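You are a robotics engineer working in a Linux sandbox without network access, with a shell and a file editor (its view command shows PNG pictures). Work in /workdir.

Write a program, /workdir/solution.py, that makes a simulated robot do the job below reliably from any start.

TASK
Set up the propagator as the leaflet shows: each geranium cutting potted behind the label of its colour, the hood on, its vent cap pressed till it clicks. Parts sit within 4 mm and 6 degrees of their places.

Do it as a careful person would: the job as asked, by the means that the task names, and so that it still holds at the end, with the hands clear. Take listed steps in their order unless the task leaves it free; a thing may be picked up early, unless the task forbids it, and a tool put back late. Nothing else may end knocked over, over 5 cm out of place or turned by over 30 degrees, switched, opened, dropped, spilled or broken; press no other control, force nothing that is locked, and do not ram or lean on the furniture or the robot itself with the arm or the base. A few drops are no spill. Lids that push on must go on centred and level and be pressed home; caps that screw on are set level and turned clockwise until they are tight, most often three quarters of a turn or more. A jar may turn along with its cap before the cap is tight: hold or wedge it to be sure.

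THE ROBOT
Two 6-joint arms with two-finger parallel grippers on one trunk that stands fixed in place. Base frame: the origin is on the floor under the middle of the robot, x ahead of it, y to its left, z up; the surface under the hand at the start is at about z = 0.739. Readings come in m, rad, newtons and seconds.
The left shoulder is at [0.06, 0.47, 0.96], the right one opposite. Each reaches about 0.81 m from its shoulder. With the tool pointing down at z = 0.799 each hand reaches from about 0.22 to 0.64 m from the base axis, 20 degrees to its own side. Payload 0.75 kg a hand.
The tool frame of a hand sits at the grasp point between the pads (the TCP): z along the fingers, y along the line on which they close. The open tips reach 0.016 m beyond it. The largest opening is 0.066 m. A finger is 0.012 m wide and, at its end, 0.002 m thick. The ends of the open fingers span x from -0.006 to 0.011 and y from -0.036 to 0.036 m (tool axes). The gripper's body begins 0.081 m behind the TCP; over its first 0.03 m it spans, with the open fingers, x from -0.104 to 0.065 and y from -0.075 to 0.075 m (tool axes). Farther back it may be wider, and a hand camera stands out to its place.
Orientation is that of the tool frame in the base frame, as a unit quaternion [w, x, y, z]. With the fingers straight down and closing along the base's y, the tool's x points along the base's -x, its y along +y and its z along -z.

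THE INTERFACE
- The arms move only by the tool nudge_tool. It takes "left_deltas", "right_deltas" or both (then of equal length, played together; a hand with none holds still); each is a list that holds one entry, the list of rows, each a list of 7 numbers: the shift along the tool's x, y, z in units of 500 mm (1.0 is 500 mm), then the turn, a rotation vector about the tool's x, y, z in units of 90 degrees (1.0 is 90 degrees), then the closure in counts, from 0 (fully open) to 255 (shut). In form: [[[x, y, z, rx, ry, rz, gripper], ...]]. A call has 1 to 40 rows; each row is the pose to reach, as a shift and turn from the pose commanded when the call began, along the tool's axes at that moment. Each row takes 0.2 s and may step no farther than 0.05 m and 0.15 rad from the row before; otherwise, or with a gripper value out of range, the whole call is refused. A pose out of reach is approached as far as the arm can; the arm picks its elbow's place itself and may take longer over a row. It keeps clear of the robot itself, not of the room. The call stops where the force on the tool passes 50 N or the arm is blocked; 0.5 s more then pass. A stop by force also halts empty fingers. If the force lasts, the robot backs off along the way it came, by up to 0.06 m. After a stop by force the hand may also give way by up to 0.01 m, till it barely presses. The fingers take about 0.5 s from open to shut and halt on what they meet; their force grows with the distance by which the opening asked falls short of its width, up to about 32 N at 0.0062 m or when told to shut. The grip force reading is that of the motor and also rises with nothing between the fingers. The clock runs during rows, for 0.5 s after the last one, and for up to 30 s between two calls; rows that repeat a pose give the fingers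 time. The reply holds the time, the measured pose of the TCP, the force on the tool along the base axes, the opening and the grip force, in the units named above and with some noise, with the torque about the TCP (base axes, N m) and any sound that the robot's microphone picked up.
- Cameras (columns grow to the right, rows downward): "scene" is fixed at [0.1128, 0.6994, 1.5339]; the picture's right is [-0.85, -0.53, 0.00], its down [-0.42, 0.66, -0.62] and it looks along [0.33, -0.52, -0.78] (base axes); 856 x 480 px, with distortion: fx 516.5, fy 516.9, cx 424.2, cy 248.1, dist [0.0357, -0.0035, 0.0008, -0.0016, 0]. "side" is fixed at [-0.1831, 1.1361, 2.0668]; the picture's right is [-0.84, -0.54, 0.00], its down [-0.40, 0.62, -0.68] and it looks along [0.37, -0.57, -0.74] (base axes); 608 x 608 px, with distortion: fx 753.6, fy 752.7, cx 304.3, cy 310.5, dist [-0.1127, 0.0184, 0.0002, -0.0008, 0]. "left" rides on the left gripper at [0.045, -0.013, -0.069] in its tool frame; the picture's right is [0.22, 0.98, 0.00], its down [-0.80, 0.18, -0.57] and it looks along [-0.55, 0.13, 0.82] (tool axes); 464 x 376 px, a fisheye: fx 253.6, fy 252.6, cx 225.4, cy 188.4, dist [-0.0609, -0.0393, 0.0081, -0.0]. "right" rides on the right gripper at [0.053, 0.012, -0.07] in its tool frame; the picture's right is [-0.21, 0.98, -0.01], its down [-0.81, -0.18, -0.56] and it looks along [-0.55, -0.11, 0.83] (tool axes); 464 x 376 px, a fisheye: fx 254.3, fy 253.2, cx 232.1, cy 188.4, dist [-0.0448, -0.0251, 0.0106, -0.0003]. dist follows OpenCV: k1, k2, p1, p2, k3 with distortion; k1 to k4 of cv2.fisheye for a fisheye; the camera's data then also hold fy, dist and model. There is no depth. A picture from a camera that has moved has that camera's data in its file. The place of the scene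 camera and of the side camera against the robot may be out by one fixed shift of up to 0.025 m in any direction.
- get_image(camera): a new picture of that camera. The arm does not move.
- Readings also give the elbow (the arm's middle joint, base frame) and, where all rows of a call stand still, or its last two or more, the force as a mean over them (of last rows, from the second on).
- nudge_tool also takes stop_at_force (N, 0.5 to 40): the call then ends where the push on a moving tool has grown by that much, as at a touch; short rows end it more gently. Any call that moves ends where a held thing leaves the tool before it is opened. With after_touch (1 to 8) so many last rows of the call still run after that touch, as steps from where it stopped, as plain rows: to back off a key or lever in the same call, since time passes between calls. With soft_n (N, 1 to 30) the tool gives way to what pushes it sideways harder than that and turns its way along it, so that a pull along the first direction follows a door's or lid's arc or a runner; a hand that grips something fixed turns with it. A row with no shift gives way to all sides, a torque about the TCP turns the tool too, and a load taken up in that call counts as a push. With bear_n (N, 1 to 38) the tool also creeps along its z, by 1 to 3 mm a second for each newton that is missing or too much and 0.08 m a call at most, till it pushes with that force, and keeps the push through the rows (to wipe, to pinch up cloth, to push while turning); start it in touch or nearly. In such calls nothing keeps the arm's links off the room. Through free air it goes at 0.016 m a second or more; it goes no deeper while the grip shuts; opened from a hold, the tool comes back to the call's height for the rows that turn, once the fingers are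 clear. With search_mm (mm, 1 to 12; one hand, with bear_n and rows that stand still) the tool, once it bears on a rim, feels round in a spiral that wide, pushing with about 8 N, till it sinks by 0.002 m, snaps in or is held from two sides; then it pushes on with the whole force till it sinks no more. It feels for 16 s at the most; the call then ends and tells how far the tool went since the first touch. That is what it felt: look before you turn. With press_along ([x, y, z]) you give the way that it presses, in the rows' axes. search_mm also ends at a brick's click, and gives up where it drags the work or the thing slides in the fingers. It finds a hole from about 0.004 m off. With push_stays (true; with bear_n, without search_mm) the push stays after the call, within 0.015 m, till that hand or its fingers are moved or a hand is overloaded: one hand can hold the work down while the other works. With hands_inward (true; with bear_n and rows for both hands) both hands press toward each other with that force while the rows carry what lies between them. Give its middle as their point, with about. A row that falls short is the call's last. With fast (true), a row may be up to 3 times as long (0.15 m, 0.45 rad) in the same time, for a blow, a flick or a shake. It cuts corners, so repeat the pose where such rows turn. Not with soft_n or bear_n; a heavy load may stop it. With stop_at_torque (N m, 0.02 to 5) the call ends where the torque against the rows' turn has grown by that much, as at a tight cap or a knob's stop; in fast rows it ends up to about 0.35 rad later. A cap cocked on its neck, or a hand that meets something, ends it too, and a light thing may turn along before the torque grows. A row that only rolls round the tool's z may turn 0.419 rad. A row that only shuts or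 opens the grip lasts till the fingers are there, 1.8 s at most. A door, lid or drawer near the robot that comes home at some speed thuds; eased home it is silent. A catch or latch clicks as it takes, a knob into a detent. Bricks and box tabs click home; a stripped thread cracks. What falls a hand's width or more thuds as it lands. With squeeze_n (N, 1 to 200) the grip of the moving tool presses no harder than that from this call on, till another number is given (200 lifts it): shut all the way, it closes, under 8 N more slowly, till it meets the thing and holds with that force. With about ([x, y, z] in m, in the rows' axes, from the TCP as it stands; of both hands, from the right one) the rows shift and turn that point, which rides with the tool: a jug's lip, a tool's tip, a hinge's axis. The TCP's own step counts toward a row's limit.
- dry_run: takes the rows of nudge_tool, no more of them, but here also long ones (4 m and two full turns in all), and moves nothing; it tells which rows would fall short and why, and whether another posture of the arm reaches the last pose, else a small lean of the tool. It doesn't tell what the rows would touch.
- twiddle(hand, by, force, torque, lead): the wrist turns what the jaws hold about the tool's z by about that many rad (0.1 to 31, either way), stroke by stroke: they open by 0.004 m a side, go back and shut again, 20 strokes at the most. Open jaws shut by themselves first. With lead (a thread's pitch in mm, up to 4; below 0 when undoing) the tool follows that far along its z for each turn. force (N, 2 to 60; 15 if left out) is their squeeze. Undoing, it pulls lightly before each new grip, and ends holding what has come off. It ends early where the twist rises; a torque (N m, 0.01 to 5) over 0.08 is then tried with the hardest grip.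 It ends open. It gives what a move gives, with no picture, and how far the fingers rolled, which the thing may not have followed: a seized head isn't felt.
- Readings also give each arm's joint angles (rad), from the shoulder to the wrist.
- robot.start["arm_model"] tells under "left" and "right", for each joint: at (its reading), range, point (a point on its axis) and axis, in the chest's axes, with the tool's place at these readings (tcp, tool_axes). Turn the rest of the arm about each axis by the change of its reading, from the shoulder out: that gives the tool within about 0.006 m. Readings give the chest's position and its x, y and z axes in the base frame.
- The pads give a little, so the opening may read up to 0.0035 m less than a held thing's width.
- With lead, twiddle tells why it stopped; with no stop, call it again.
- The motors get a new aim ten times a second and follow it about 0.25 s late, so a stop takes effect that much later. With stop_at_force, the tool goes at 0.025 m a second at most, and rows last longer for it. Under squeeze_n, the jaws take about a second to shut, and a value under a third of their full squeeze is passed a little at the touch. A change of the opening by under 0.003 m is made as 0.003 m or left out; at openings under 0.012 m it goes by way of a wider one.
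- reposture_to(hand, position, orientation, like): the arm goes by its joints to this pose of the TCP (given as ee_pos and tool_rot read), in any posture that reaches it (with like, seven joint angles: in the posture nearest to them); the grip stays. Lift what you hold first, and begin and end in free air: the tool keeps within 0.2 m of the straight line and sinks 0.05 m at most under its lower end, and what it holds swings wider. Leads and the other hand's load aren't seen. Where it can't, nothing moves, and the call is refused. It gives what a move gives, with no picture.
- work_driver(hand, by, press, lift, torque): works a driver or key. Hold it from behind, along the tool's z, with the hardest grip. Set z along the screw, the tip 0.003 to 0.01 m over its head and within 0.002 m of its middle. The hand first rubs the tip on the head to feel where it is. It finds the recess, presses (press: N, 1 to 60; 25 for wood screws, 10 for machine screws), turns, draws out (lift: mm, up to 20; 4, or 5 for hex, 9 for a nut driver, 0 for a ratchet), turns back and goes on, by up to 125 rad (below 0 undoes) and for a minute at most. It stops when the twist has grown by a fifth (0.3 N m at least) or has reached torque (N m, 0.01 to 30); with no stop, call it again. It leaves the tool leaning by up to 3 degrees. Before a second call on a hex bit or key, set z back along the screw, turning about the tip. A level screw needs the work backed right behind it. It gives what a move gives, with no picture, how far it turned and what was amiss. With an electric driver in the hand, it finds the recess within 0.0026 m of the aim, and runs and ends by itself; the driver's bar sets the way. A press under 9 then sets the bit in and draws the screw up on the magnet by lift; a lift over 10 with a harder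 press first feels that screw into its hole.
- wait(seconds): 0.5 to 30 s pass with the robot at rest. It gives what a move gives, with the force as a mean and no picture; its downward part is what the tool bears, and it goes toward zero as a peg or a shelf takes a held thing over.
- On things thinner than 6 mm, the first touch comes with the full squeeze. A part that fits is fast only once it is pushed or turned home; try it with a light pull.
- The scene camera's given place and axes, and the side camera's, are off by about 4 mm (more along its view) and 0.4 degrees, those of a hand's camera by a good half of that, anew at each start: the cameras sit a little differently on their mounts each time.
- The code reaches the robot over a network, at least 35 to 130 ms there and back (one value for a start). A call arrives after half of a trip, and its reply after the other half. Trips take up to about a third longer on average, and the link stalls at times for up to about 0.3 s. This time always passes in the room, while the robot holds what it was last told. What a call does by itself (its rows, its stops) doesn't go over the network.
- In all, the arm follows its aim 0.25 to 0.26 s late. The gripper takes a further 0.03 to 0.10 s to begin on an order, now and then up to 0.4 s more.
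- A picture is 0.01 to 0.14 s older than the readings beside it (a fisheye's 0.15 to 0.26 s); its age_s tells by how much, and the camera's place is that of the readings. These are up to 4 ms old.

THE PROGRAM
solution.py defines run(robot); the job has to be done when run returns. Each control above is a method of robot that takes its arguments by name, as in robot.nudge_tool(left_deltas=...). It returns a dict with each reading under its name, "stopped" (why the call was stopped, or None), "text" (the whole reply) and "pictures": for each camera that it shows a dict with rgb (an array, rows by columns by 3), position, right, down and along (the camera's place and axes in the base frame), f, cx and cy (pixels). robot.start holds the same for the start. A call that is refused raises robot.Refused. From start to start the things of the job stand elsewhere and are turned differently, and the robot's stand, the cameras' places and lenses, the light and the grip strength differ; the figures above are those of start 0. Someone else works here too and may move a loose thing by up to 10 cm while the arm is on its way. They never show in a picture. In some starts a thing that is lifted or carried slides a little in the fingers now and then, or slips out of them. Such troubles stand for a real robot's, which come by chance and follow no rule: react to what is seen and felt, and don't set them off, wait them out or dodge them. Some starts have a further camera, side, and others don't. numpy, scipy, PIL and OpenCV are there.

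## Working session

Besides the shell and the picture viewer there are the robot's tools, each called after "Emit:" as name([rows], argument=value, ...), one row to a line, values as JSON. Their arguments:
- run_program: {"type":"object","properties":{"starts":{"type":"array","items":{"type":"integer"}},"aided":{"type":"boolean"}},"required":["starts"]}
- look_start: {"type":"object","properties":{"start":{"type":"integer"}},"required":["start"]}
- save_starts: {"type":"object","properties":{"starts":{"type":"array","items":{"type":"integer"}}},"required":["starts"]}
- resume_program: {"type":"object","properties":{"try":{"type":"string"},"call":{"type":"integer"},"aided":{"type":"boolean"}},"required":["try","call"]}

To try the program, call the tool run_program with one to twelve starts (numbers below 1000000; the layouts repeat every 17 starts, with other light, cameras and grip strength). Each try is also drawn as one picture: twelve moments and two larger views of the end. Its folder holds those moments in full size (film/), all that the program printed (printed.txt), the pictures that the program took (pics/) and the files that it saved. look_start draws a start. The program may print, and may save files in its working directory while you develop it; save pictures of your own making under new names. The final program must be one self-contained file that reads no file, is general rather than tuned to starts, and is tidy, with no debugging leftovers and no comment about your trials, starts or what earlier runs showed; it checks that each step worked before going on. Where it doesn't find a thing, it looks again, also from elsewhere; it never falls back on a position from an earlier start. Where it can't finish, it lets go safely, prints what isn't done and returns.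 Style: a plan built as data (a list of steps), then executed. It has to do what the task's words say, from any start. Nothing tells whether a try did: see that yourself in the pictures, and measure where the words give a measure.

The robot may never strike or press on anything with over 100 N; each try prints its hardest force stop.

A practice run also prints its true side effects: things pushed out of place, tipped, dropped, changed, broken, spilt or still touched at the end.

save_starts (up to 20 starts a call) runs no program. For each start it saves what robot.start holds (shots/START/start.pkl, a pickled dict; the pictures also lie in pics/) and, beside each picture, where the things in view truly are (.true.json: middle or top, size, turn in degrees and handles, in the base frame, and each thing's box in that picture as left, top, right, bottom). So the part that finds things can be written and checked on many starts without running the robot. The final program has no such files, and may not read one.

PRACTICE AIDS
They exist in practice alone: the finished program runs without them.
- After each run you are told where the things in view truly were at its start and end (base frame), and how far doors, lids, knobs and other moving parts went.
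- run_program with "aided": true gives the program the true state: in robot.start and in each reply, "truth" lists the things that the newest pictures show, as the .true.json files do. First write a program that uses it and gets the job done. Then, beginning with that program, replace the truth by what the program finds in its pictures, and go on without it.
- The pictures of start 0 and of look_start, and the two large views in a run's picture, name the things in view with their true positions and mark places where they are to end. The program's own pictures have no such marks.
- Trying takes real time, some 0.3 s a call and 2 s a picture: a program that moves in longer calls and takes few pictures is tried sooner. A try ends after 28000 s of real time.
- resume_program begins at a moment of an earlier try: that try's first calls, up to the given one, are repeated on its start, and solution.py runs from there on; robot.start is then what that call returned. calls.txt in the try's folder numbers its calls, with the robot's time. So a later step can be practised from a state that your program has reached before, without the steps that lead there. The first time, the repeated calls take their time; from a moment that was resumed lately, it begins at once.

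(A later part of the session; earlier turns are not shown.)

```bash
cd /workdir && awk '$1>=337 && $1<=360' runs/059_start235/log.txt | grep -v "move" | cut -c1-125 | sed 's/  */ /g'; awk '$1>=376 && $1<=384 || $1>=399 && $1<=411' runs/059_start235/log.txt | cut -c1-135 | sed 's/  */ /g'
```

```text
340 632.6 look#89 l purple label n1 0.54 err[6.4 2.7 0.5] yaw0 tilt 26/25
340 632.6 SWIVEL purple label 0
343 641.2 look#90 l base n4 0.97 err[6.9 4.2 1.3] yaw-0 tilt 0/0
343 641.2 look#90 l purple label n1 0.68 err[7.6 3. 2.1] yaw-0 tilt 1/1
345 645.8 look#91 l base n4 0.96 err[6.6 4. 1.2] yaw-0 tilt 0/0
345 645.8 look#91 l purple label n1 0.58 err[7.3 2. 2.8] yaw-0 tilt 13/13
352 661.3 INSERT purple label True [-1.7 1.4 2.4]
356 666.3 look#92 l base n5 0.94 err[6.3 5. 1.2] yaw-0 tilt 0/0
356 666.3 SHOWS purple label False -1.00
358 668.7 look#93 l base n7 0.94 err[7.2 4.9 1.2] yaw-0 tilt 0/0
358 668.7 SHOWS purple label False -1.00
360 672.1 look#94 l base n6 0.91 err[6.8 4.8 1.2] yaw-0 tilt 0/0
360 672.1 SHOWS purple label True 1.00
360 672.1 SEAT purple label False [-1. 4. 1.] 3 err[8.6 4.6 3.5] yaw2 tilt 3/0
360 672.1 SEAT purple label False [-1. 4. 1.] 3 err[8.6 4.6 3.5] yaw2 tilt 3/0
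360 672.1 ROUTE purple label 14.4 ('right', 40, 0.4, False) 0s
376 705.0 move r [500.9 -12.6 122.7] miss [ 2.5 0.1 4. 0.2 -0.2 -0.3] F [1.6 0.6 1.5]
377 708.4 move r [418. 10.2 148.6] miss [ 0.2 0.6 4.1 0.4 0.4 -0.4] F [ 8.7 8. -5.5]
378 708.4 look#99 r purple label n1 0.82 err[10.5 16.5 2.1] yaw15 tilt 35/26
378 708.4 SWIVEL purple label -24
380 715.3 move r [500.6 -12.5 122.6] miss [-4.5 -2.1 1.1 0.5 -0.5 1.5] F [-11.1 -10.6 -1.2]
381 715.3 look#100 r base n4 0.13 base:0.2 grid:0.0 pink pot:0.2 purple pot:0.1 err[21.9 -3.2 1.3] yaw-7 tilt 0/0
381 715.3 look#100 r base n4 0.22 base:0.2 grid:0.4 pink pot:0.0 purple pot:0.0 err[21.9 -3.2 1.3] yaw-7 tilt 0/0
381 715.3 COLOUR base 0.31
381 715.3 SLIDE purple label [-1 -3 3] tilt 27 left 4
381 715.3 PRINT seat purple label: the base is not where it was
383 719.4 move r [496.6 -14.6 199.7] miss [-12.5 -16.7 -2. -0.1 0.3 -1. ] F [ 2.6 1.9 -8.2]
399 753.0 FIND white label 0.82+0.57 err[5.7 5.6 1.6] yaw-3 tilt 0/0 of 0.82+0.57 0.55+0.28 0.50+0.15 0.43+0.22 0.43+0.12 0.43+0.42 0.4
400 760.2 move l [310. 670.1 256.7] miss [-0.4 0.9 2.9 0.4 -0.1 0.1] F [6.8 4.3 1.9]
401 761.5 move r [ 342.2 -659.9 258.5] miss [-0.6 -0.4 1.4 -0.2 -0.2 -0. ] F [ 6.1 -6. -3. ]
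403 768.9 TEXT nudge_tool heard: thud
403 768.9 move r [568.9 -41.6 122.6] miss [-73.2 -59.9 -0.4 0.6 0.2 0.1] F [-6.7 -6.9 -0.9]
404 772.3 move r [473. 87.2 148.6] miss [-50.1 -64.8 -1.5 0. 0.3 0.5] F [ 2.7 4.9 -3.6]
405 772.3 look#109 r purple label n1 0.97 err[ 7.5 5.4 -0.5] yaw-6 tilt 35/41
405 772.3 SWIVEL purple label 16
406 776.3 move r [569.3 -43.3 125.1] miss [-107.8 -92.8 7.8 0.9 -0.7 0.2] F [ 7.9 11.4 1.1]
407 776.3 look#110 r base n0 None err[7.9 4.6 1.4] yaw1 tilt 0/0
407 776.3 COLOUR base 0.22
407 776.3 look#110 r purple label n1 0.97 err[ 7.6 3.4 -0.6] yaw-2 tilt 1/8
407 776.3 SLIDE purple label [2 2 3] tilt 8 left 4
408 780.5 move r [571. -52.4 93.9] miss [-83.8 -70.1 4.1 0.3 -0.3 -0.2] F [ -8.2 -10.2 0.2]
409 780.5 look#111 r base n1 0.92 err[8.7 2. 1.4] yaw1 tilt 0/0
409 780.5 look#111 r purple label n1 0.90 err[8.2 1.5 0. ] yaw-3 tilt 13/20
409 780.5 SLIDE purple label [1 4 2] tilt 20 left 5
411 786.2 move r [630.3 -6.2 91. ] miss [-142.9 -116.9 6.5 0.3 -0.4 -0.1] F [5. 5.8 0.4]
```

```bash
cd /workdir && wc -l src/*.py && cat src/75_worker.py
```

```text
   107 src/10_geometry.py
   134 src/20_solids.py
   108 src/25_kit.py
    80 src/30_picture.py
   102 src/40_world.py
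   208 src/45_fitting.py
   299 src/50_arm.py
   239 src/55_scene.py
   168 src/60_survey.py
   206 src/65_lookout.py
   145 src/70_handling.py
   343 src/75_worker.py
    70 src/80_plan.py
  2209 total
# ---------------------------------------------------------------- taking and seating parts

CORNERS = np.array([(1, 1, 1), (-1, -1, 1), (1, -1, 1), (-1, 1, 1)])
BERTH = 2 * MM  # by which a label is kept off the rack's rail: a jolt to the rack would topple the others
SLOT_MOUTH = 28  # mm above a label's seat
FRONT_WALL = pose((0, -0.056, 0), rotation(X * 25 * DEG))  # its place on the grid, and the slant of a view of it
PRESSES = (8, 14, 20, 26, 32, 38)


class Insertion:
    """One try at bringing a held part into its seat, with a corner leading."""

    def __init__(self, hold, facing, attempt):
        self.arm, self.seat, self.facing = hold.arm, hold.seat, facing
        self.part = part = hold.arm.held
        self.kind = kind = part.kind
        self.axes = turn(Z * heading(inverse(part.pose) @ self.arm.tool.pose) * (kind.turns == ROUND))
        self.extent = np.r_[part.foot()[:, :2].max(0), 0]
        corners = sorted(CORNERS, key=self._strain)
        is_two_way = kind is LABEL and self._strain(corners[-1]) < -0.12  # then one try undoes the other's swivel
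        self.leading = corners[-attempt % (4 if is_two_way else 2)]
        self.trim = np.zeros(3)  # a correction made by the whole arm
        self.sway = np.zeros(3)  # one made by the wrist alone: a shoulder that turned back would lift the part off

    def _goal(self, corner, height, along=0.0, across=0.0, cant_along=0.0, cant_across=0.0):
        world, tip = self.part.world, corner * self.extent
        cant = rotation(np.cross(Z, corner * (cant_along, cant_across, 0)) * DEG)
        place = corner * (along, across, height) * MM * world.size
        return self.seat.pose(world) @ self.facing @ self.axes @ pose(place + tip, cant) @ pose(-tip) @ self.axes.T

    def _strain(self, corner):
        return -self.arm.leeway(self.arm.tool_for(self._goal(corner, *self.kind.way_in[0])))

    def _tool_at(self, stage):
        goal = self._goal(self.leading, *stage)
        tool = pose(self.trim) @ self.arm.tool_for(goal)
        wrist = moved(tool, -Z * HAND)
        reach = goal[:3, 3] - wrist
        return pose(wrist, rotation(arc(reach, reach + self.sway))) @ pose(-wrist) @ tool

    def _move(self, speed, *stages):
        self.arm.follow([self._tool_at(stage) for stage in stages], speed, touching=True)

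    def _miss(self, stage):
        return moved((self.part.pose - self._goal(self.leading, *stage)) @ self.axes, self.leading * self.extent)

    def _steer(self, stage):
        if self.kind.probes:
            self.sway[:2] = np.clip(self.sway - 0.8 * self._miss(stage), -8 * MM, 8 * MM)[:2]

    def _over_mouth(self):
        return moved(inverse(self._goal(self.leading, SLOT_MOUTH)) @ self.part.pose, self.part.foot())[:, 2].min()

    def _correct_depth(self, excess):
        """Touch shows the part lower than thought: it is off along the line of sight, where the camera can't tell."""
        sight = unit(self.part.pose[:3, 3] - self.arm.camera().pose[:3, 3])
        shift = sight * max(-2 * MM, excess) / max(0.6, -sight[2])
        self.part.local = pose(shift @ self.arm.tool.pose[:3, :3]) @ self.part.local

    def line_up(self, look):
        """Come down to the first stage, again and again until the part stops where it should."""
        hover = self.kind.way_in[0]
        for gain in (0.7, 0.5, 0.4):
            self._move(GENTLE, (hover[0] + 14, *hover[1:]), hover)
            self.trim -= gain * self._miss(hover)
            if self.kind in (LABEL, CAP):
                look()
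            if np.abs(self._miss(hover) @ (self.part.pose @ self.axes)[:3, :2]).max() < self.kind.play * MM:
                break

    def feel_for_slot(self):
        """Rub the leading corner over the surface until it sinks."""
        heights = []
        for stage in self.kind.probes:
            self._move(CREEP, self.kind.probes[0])
            heights.append(self._over_mouth())
            if heights[-1] < max(-5 * MM, np.median(heights) - 2.7 * MM):
                break
            self._steer(stage)
        if len(heights) > 2:
            self._correct_depth(np.median(heights))

    def sweep(self):
        deepest = self.trim[2] - self.kind.play * MM
        for stage in self.kind.way_in[1:]:
            self._move(CREEP, stage)
            self._steer(stage)
            self.trim[2] = max(deepest, self.trim[2] - 0.7 * self._miss(stage)[2])

    def lower(self):
        """Go straight down to where the part is let go. False if it is held up."""
        kind, level = self.kind, self.kind.way_in[-1][0]
        release = kind.release
        if kind is CUTTING:  # the corner of a tilted finger must not open inside the pot's rim
            release += 5 * math.sin(lean(self.arm.tool.pose))
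        for height in np.linspace(level, release, math.ceil((level - release) / 10) + 1)[1:]:
            if kind.probes and self._over_mouth() > -2 * MM:
                return False
            self._move(GENTLE, (height,))
            self._steer((height,))
            if self.seat.height_of(self.part) > (height * self.part.world.size + kind.slack) * MM:
                if kind.probes:
                    self._correct_depth(self._over_mouth())
                return False
        return True


class Worker:
    def __init__(self, world):
        self.world = world
        self.lookout = Lookout(world)
        self.hold = self.origin = self.source = None

    def take(self, part, hold):
        """Grip a part and lift it, unless it turns out to have moved."""
        world, arm = self.world, hold.arm
        aside = world.off_groove(part)
        berth = unit(aside) * BERTH * (np.linalg.norm(aside) > 6 * MM)

        def short_of_it(distance):
            tool = part.pose @ hold.tipping @ hold.tool
            sunk = world.table.pose[2, 3] - 2 * MM - lowest(hand_parts(tool, 0))
            return pose(berth + Z * max(0.0, sunk)) @ tool @ pose(-Z * distance * MM)

        def has_moved(doubt):
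            before = part.middle
            self.lookout.check(world.picture(arm.side), part, doubt)
            return np.linalg.norm(part.middle - before) > (4 + 3 * doubt) * MM

        world.make_room(arm)
        arm.open_to(WIDEST)
        arm.travel(arm.facing(part.middle, short_of_it(0), 0.22))
        if has_moved(4):
            return
        arm.open_to(hold.grip.opening * MM)
        arm.travel(short_of_it(60))
        if has_moved(1):
            return
        arm.follow([short_of_it(22)])
        if has_moved(1):
            return
        for _ in range(3):
            for distance in (9, 0):
                arm.follow([short_of_it(distance)], GENTLE)
            if gap_between(arm.tool.pose, short_of_it(0))[0] < 3 * MM:
                break
        arm.shut(part.kind.squeeze)
        if not -5 < arm.gap / MM - hold.grip.width * world.size < 3 or arm.gap < 0.7 * MM:
            part.lose()
            raise Trouble(f"the fingers missed the {part.name}")
        shortfall = (inverse(arm.tool.pose) @ part.pose @ hold.tipping @ hold.tool)[:3, 3] * [1, 0, 1]
        self.hold, arm.held = hold, part
        for each in world.arms.values():
            each.clicked = False
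        self.source = part.parent, part.pose
        self.origin = Seat(world.table, inverse(world.table.pose) @ part.pose)
        part.put(arm.tool, pose(shortfall) @ inverse(hold.tool), np.zeros(6))
        slide = choose_slide(world, arm)
        if len(slide) > 1:
            self.origin.local = slide[-1] @ inverse(slide[0]) @ self.origin.local
            arm.follow(slide, GENTLE, touching=True)
        arm.follow([pose(3 * berth + Z * height) @ slide[-1] for height in (0.01, 0.04)], GENTLE)
        self.watch(3)

    def watch(self, doubt, target=None):
        """Look at the held part, and at what is to take it."""
        part = self.hold.arm.held
        picture = self.world.picture(self.hold.arm.side)
        if target:
            self.lookout.check(picture, target.root(), doubt)
        if part.kind is LABEL:  # it is seen edge on, and a wide search would match it to any straight line
            part.doubt(0.1, 0.2)
            self.world.fit(picture, [part], WELL_SEEN)
        elif part.kind is not CUTTING:
            part.doubt(doubt / 2, doubt)
            self.world.track(picture, part)

    def sight_label(self, facing):
        """See how the label sits in the fingers: before the base's dark wall, where even a white one stands out."""
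        arm, wall = self.hold.arm, self.world.parts["grid"].pose @ FRONT_WALL
        tool = arm.tool_for(wall @ facing)
        back = unit((tool @ arm.lens - wall)[:3, 3])
        arm.follow([pose(0.075 * np.r_[back[:2] / max(0.5, back[2]), 1]) @ tool])
        self.world.track_swivel(self.world.picture(arm.side), arm.held)

    def insert(self, facing, attempt):
        """Lower the held part into its seat along its way in. True if it went home."""
        insertion = Insertion(self.hold, facing, attempt)
        insertion.line_up(lambda: self.watch(0.15, self.hold.seat.parent))
        insertion.feel_for_slot()
        insertion.sweep()
        return insertion.lower()

    def is_over(self, seat):
        distance, angle = gap_between(self.hold.arm.held.pose, seat.pose(self.world))
        return distance < 0.05 and angle < 0.3

    def deliver(self):
        world, hold = self.world, self.hold
        arm, part, seat = hold.arm, hold.arm.held, hold.seat
        obstacles = world.obstacles(part, seat.parent)

        def drawbacks(facing):
            tool = arm.tool_for(raised(seat.pose(world), part.kind.release * MM) @ facing)
            return awkwardness(arm, tool, hold.grip.parting * MM, obstacles), -arm.leeway(tool)

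        def above(height):
            return arm.tool_for(raised(seat.pose(world), height * MM) @ facing)

        facing = np.eye(4) if seat is self.origin else min(part.turns(), key=drawbacks)
        world.make_room(arm)
        if seat.parent is world.table:
            if not self.is_over(seat):
                arm.travel(above(25))
            self.watch(1)
            for height in (8, -1):
                arm.follow([above(height)], GENTLE, touching=height < 0)
        else:
            outlook = part.kind.way_in[0][0] + 30
            arm.travel(above(outlook))
            for attempt in range(6):
                if part.kind is LABEL:
                    self.sight_label(facing)
                    arm.follow([above(outlook)])
                self.watch(3 if attempt else 2, seat.parent)
                if self.insert(facing, attempt):
                    break
                if part.kind is HOOD and attempt == 2:  # it works loose in the fingers: rest it on the lip
                    break
                arm.follow([raised(arm.tool.pose, 0.02), above(outlook)])
            else:
                seat.parent.root().lose()
                raise Trouble(f"the {part.name} doesn't go into its place")
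        part.lay(seat.parent, seat.pose(world) @ facing)
        self.hold = arm.held = None
        arm.let_go(hold.grip.parting * MM)
        part.doubt(3, 3)
        self.lookout.confirm(arm, [part])

    def is_seated(self, part, seat):
        if part.parent is not seat.parent or not part.root().parent:
            return False
        off = inverse(seat.pose(self.world)) @ part.pose
        return max(math.hypot(*off[:2, 3]), seat.height_of(part)) < 4 * MM and lean(off) < 6 * DEG

    def survey(self):
        self.lookout.first_survey()
        return True

    def seat(self, part, seat):
        if not self.hold and not self.is_seated(part, seat):
            hold = choose_route(self.world, part, seat)
            if not hold.arm:
                part.lose()
                raise Trouble(f"no hand can get at the {part.name}")
            self.take(part, hold)
        if self.hold:
            self.deliver()
        return self.is_seated(part, seat)

    def stage(self, part, seat, foreseen):
        """Bring a part to a handier place if other parts, once seated, would stand in the way."""
        if not self.hold:
            if abs(heading(inverse(seat.pose(self.world)) @ part.pose)) > 90 * DEG:  # turning it round can wait
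                seat = Seat(seat.parent, seat.local @ turn(Z * math.pi))
            hold = choose_route(self.world, part, seat, DETOUR / 5, foreseen)
            if not hold.arm or hold.seat is seat:
                return True
            self.take(part, hold)
        if not self.hold:
            return False
        self.deliver()
        return True

    def inspect(self, part):
        """Look once more at a part and its riders. What isn't seen there is lost, for the next steps to mend."""
        arm = min(self.world.arms.values(), key=lambda each: np.linalg.norm(each.shoulder[:3, 3] - part.middle))
        self.world.make_room(arm)
        arm.travel(arm.view(part.middle, distance=0.25))
        for each in part.family():
            each.doubt(2, 1)
        with contextlib.suppress(Trouble):
            self.lookout.confirm(arm, part.family())
        return True

    def press(self, part):
        """Press on the middle of a part with the shut fingertips, harder and harder until it clicks."""
        world = self.world

        def over(height, yaw, pitch):
            return hand_pose(moved(part.model, Z * part.shape.corners[:, 2].max()) + Z * height * MM, yaw, pitch)

        obstacles = world.obstacles(part)
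        arm, *attitude = min(itertools.product(world.arms.values(), np.arange(0, 360, 15) * DEG, PITCHES),
                             key=lambda way: awkwardness(way[0], over(0, *way[1:]), 0, obstacles))
        world.make_room(arm)
        arm.open_to(WIDEST)
        arm.travel(over(40, *attitude))
        part.doubt(1, 2)
        self.lookout.check(world.picture(arm.side), part.root(), 1)
        arm.shut(32)
        for height in (15, 3):
            arm.follow([over(height, *attitude)], GENTLE)
        arm.press_down(PRESSES)
        arm.travel(over(60, *attitude))
        arm.open_to(WIDEST)
        part.doubt(3, 3)
        self.lookout.confirm(arm, [part])
        return any(each.clicked for each in world.arms.values())

    def put_back(self):
        self.hold.seat = self.origin
        self.deliver()

    def withdraw(self):
        if self.hold:
            self.put_back()
        for arm in self.world.arms.values():
            arm.park()
        return True

    def write_off(self):
        """The held part has slipped out. If that was over a place that takes it, it is likeliest to lie there."""
        part, seat = self.hold.arm.held, self.hold.seat
        for parent, place in (self.source, (seat.parent, seat.pose(self.world))):
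            if parent in self.world.known() and np.linalg.norm((place - part.pose)[:2, 3]) < 0.02:
                part.lay(parent, place)
                break
        part.lose()
        self.hold.arm.held = self.hold = None

    def recover(self):
        """Free the hands of what they no longer hold or couldn't lift, and look for what has gone astray."""
        if self.hold and self.hold.arm.settled_gap() / MM < max(0.7, self.hold.grip.width - 15):
            self.write_off()
        if self.hold and self.is_over(self.origin):
            self.put_back()
        for arm in self.world.arms.values():
            if not arm.held:
                arm.open_to(WIDEST)
        self.lookout.find_again()
```

```bash
cd /workdir && cat src/80_plan.py src/70_handling.py
```

```text
# ---------------------------------------------------------------- the job

ATTEMPTS = 8


@dataclass
class Step:
    action: str  # a method of Worker, which tells whether the step is seen to be done
    arguments: tuple = ()

    def parts(self):
        return [each.parent if isinstance(each, Seat) else each for each in self.arguments[:2]]

    def __str__(self):
        return " ".join([self.action, *(part.name for part in self.parts()[:1])])


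def make_plan(world):
    """The leaflet's steps. The labels that stand freest on the rack, and could topple, come first."""
    parts, row = world.parts, list(zip(LEAFLET_ORDER, PLACES))

    def on(part, parent, *place):
        return parts[part], Seat(parts[parent], pose(np.array(place) * MM))

    grid = on("grid", "base", 0, 0, 28)
    pots = [on(f"{colour} pot", "grid", x, POT_ROW, -20) for colour, x in row[::-1]]
    cuttings = [on(f"{colour} cutting", f"{colour} pot", 0, 0, 4.5) for colour, _ in row]
    labels = [on(f"{colour} label", "grid", x, LABEL_ROW, -20) for colour, x in row[::-1]]
    labels.sort(key=lambda job: -np.linalg.norm(world.off_groove(job[0])))
    hood, cap = on("hood", "base", 0, 0, 40), on("cap", "hood", VENT, 0, 93)
    return [
        *(Step("seat", job) for job in (grid, *pots)),
        Step("stage", (*hood, cuttings)),
        *(Step("seat", job) for job in (*cuttings, *labels)),
        Step("stage", (*on("cap", "base", VENT, 0, 133), [hood])),
        Step("inspect", (parts["grid"],)),
        *(Step("seat", job) for job in (grid, *pots, *cuttings, *labels, hood)),
        Step("inspect", (parts["hood"],)),
        *(Step("seat", job) for job in (hood, cap)),
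        Step("press", (parts["cap"],)),
    ]


def carry_out(worker, step):
    """Work at a step until it is seen to be done. False if that doesn't come about."""
    def is_ready():
        return all(part.root().parent for part in step.parts())

    troubled = False
    worker.lookout.vouched.clear()
    for _ in range(ATTEMPTS):
        try:
            if troubled or not is_ready():
                worker.recover()
            troubled = False
            if is_ready() and getattr(worker, step.action)(*step.arguments):
                return True
        except (Trouble, worker.world.robot.Refused) as trouble:
            print(f"{step}: {trouble}")
            troubled = True
    return False


def run(robot):
    worker = Worker(World(robot))
    carry_out(worker, Step("survey"))
    plan = make_plan(worker.world)
    left_over = list(itertools.dropwhile(lambda step: carry_out(worker, step), plan))
    carry_out(worker, Step("withdraw"))
    print("Not done: " + ", ".join(dict.fromkeys(map(str, left_over))) if left_over else "The propagator is set up.")
# ---------------------------------------------------------------- choosing how to hold and carry a part

PITCHES = np.array([0, 7, -7, 14, -14, 21, -21, 28, -28, 34, 40, 45, 50, 55, 60, 65, 70]) * DEG
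TURNING_PITCHES = np.array([90, -90, 45, -45, 35, -35, 55, -55, 70, -70, 110, -110, 130, -130, 20, -20, 180]) * DEG
TIPPINGS = (0, 4, -4)  # degrees by which a standing label may be tipped, to spare the arm its full stretch
PAD_DEPTH = 4 * MM
DETOUR = 10.0
ROOM_BEHIND = 0.03  # how much nearer to the leaflet a part may be slid


@dataclass
class Seat:
    """Where a part is to go: on which parent, and at what pose on it in a kit of the nominal size."""
    parent: object
    local: np.ndarray

    def pose(self, world):
        scale = world.size if isinstance(self.parent, Part) else 1
        return self.parent.pose @ pose(self.local[:3, 3] * scale, self.local[:3, :3])

    def height_of(self, part):
        """How far the highest point of a part's foot is above the seat."""
        return moved(inverse(self.pose(part.world)) @ part.pose, part.foot())[:, 2].max()


@dataclass
class Hold:
    cost: float
    arm: Arm = None
    grip: Grip = None
    tool: np.ndarray = None  # in the part's frame
    seat: Seat = None
    tipping: np.ndarray = None  # how the closing fingers tip the part about its foot


def awkwardness(arm, tool, gap, obstacles):
    """The cost of a tool pose: tilt, nearness to joint limits and to other things. Infinite if it can't be had."""
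    leeway = min(arm.leeway(tool), arm.leeway(raised(tool, 0.06)))
    if leeway < 0.02:
        return math.inf
    parts = hand_parts(tool, gap)
    room = clearance(parts, obstacles)
    body, *fingers = ((lowest([part]) - arm.world.table.pose[2, 3]) / MM for part in parts)
    room = min(room, body)
    if room < 1.5 or min(fingers) < -8:
        return math.inf
    tilt = math.pi - lean(tool)
    stretch = max(0.0, np.linalg.norm(moved(tool, -Z * HAND) - arm.shoulder[:3, 3]) - 0.5)
    return ((tilt / 0.4) ** 2 + (stretch / 0.035) ** 2 + (max(0.0, 0.25 - leeway) / 0.12) ** 2 + (6 / room) ** 2
            + 0.04 * arm.joints_for(tool)[5] ** 2)


def choose_hold(world, part, start, seat, bound=math.inf, foreseen=()):
    """The easiest way to take a part at a pose and let it go at a seat, if any costs less than a bound."""
    to_come = [(other.shape, place.pose(world) @ inverse(other.pose) @ other.model) for other, place in foreseen]
    around_start = world.obstacles(part, part.parent, *dict(foreseen)) + to_come
    around_goal = world.obstacles(part, seat.parent, *dict(foreseen)) + to_come
    goal = raised(seat.pose(world), part.kind.release * MM * isinstance(seat.parent, Part))
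    pitches = PITCHES if is_upright(start) and is_upright(goal) else TURNING_PITCHES
    tippings = TIPPINGS if part.kind is LABEL and is_upright(start) else (0,)
    best = Hold(bound)
    for grip, pitch, arm in itertools.product(part.kind.grips, pitches, world.arms.values()):
        if grip.drawback + 2 * (pitch / 0.4) ** 2 * (pitches is PITCHES) >= best.cost:
            continue
        plain = hand_pose(np.array(grip.point) * MM * world.size, grip.yaw * DEG, pitch) @ pose(Z * PAD_DEPTH)
        tools = [each @ plain for each in part.turns()]
        leaving = grip.drawback + min(awkwardness(arm, goal @ tool, grip.parting * MM, around_goal) for tool in tools)
        if part.kind is LABEL and pitch < 0:  # a finger would hide its foot from the hand's camera
            leaving += min(4.0, -12 * pitch)
        for tool, angle in itertools.product(tools, tippings) if leaving < best.cost else ():
            tipping = turn(X * angle * DEG)
            strain = max(0.0, arm.overhang(start @ tool) - part.kind.overhang) / 0.003 + 0.75 * abs(angle)
            cost = leaving + strain + awkwardness(arm, start @ tipping @ tool, grip.opening * MM, around_start)
            if cost < best.cost:
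                best = Hold(cost, arm, grip, tool, seat, tipping)
    return best


def stopovers(world, part):
    """A few free places on the table where a part can be put down to be taken anew."""
    shoulders = np.array([arm.shoulder[:2, 3] for arm in world.arms.values()])
    spots = np.indices(np.array(MAP_CELLS) // 5).reshape(2, -1).T * 5 * CELL + MAP_CORNER
    reaches = np.linalg.norm(spots[:, None] - shoulders, axis=2)
    rests = [turn(Z * heading(part.pose)) @ part.rest()] * (part.kind is not LABEL)
    if not is_upright(part.pose) and part.kind.tumbles:
        rests += [turn(Z * yaw * DEG) @ part.rest(part.kind.tumbles[0]) for yaw in range(0, 360, 60)]
    obstacles = world.obstacles(part)

    def is_free(seat, room):
        model = in_mm(seat.pose(world))
        overhang = (moved(model, part.shape.corners)[:, :2] @ world.tabletop[:, :2].T + world.tabletop[:, 2]).max()
        allowed = 0.02 if part.kind is HOOD else -0.015
        return overhang < allowed and clearance([(part.shape, model)], obstacles, room) >= room

    for rest, remoteness, room in itertools.product(rests, (reaches.max(1), *abs(reaches.T - 0.4)), (25, 60)):
        seats = (Seat(world.table, pose([*spot, rest[2, 3] * world.size], rest[:3, :3]))
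                 for spot in spots[remoteness.argsort()])
        yield from itertools.islice((seat for seat in seats if is_free(seat, room)), 1)


def choose_route(world, part, seat, detour=DETOUR, foreseen=()):
    """The hold with which a part starts for its seat: directly, or toward a stopover if that is worth the detour."""
    best = choose_hold(world, part, part.pose, seat, foreseen=foreseen)
    bound = best.cost - detour
    for stop in stopovers(world, part) if best.cost > DETOUR + 3 else ():
        first = choose_hold(world, part, part.pose, stop, bound)
        if first.arm:
            second = choose_hold(world, part, stop.pose(world), seat, bound - first.cost, foreseen)
            if second.arm:
                best, bound = first, first.cost + second.cost
    return best


def choose_slide(world, arm):
    """Tool poses that slide the held part over the table until it can be lifted, as far as there is room."""
    part, tool, obstacles = arm.held, arm.tool.pose, world.obstacles()
    middle, model, base = part.middle, part.model, world.parts["base"]

    def shift(cell):
        return pose(middle + np.r_[cell[:2], 0] * 0.012, rotation(Z * cell[2] * 3 * DEG)) @ pose(-middle)

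    def room(cell):
        """All round, toward the leaflet, and toward the base, whose lip would catch a rising rim."""
        load = [(part.shape, shift(cell) @ model)]
        return np.array([clearance(load + hand_parts(shift(cell) @ tool, arm.gap), obstacles, 7),
                         -moved(shift(cell) @ model, part.shape.corners)[:, 0].max(),
                         clearance(load, [(base.shape, base.model)], 18)])

    here = (0, 0, 0)
    needed = room(here) - [0, ROOM_BEHIND, 0]
    first = best = (arm.overhang(tool), [here])
    frontier, seen = [first], {here}
    while frontier and best[0] > part.kind.overhang:
        overhang, path = heapq.heappop(frontier)
        *can_pass, can_rise = room(path[-1]) >= needed
        if all(can_pass) and overhang < first[0] + 0.015:
            if can_rise:
                best = min(best, (overhang, path))
            for cell in set(itertools.product(*(range(each - 1, each + 2) for each in path[-1]))) - seen:
                seen.add(cell)
                if cell[1] <= 22 and abs(cell[2]) <= 6 and arm.leeway(shift(cell) @ tool) > 0:
                    heapq.heappush(frontier, (arm.overhang(shift(cell) @ tool), path + [cell]))
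    return [shift(cell) @ tool for cell in best[1]]
```

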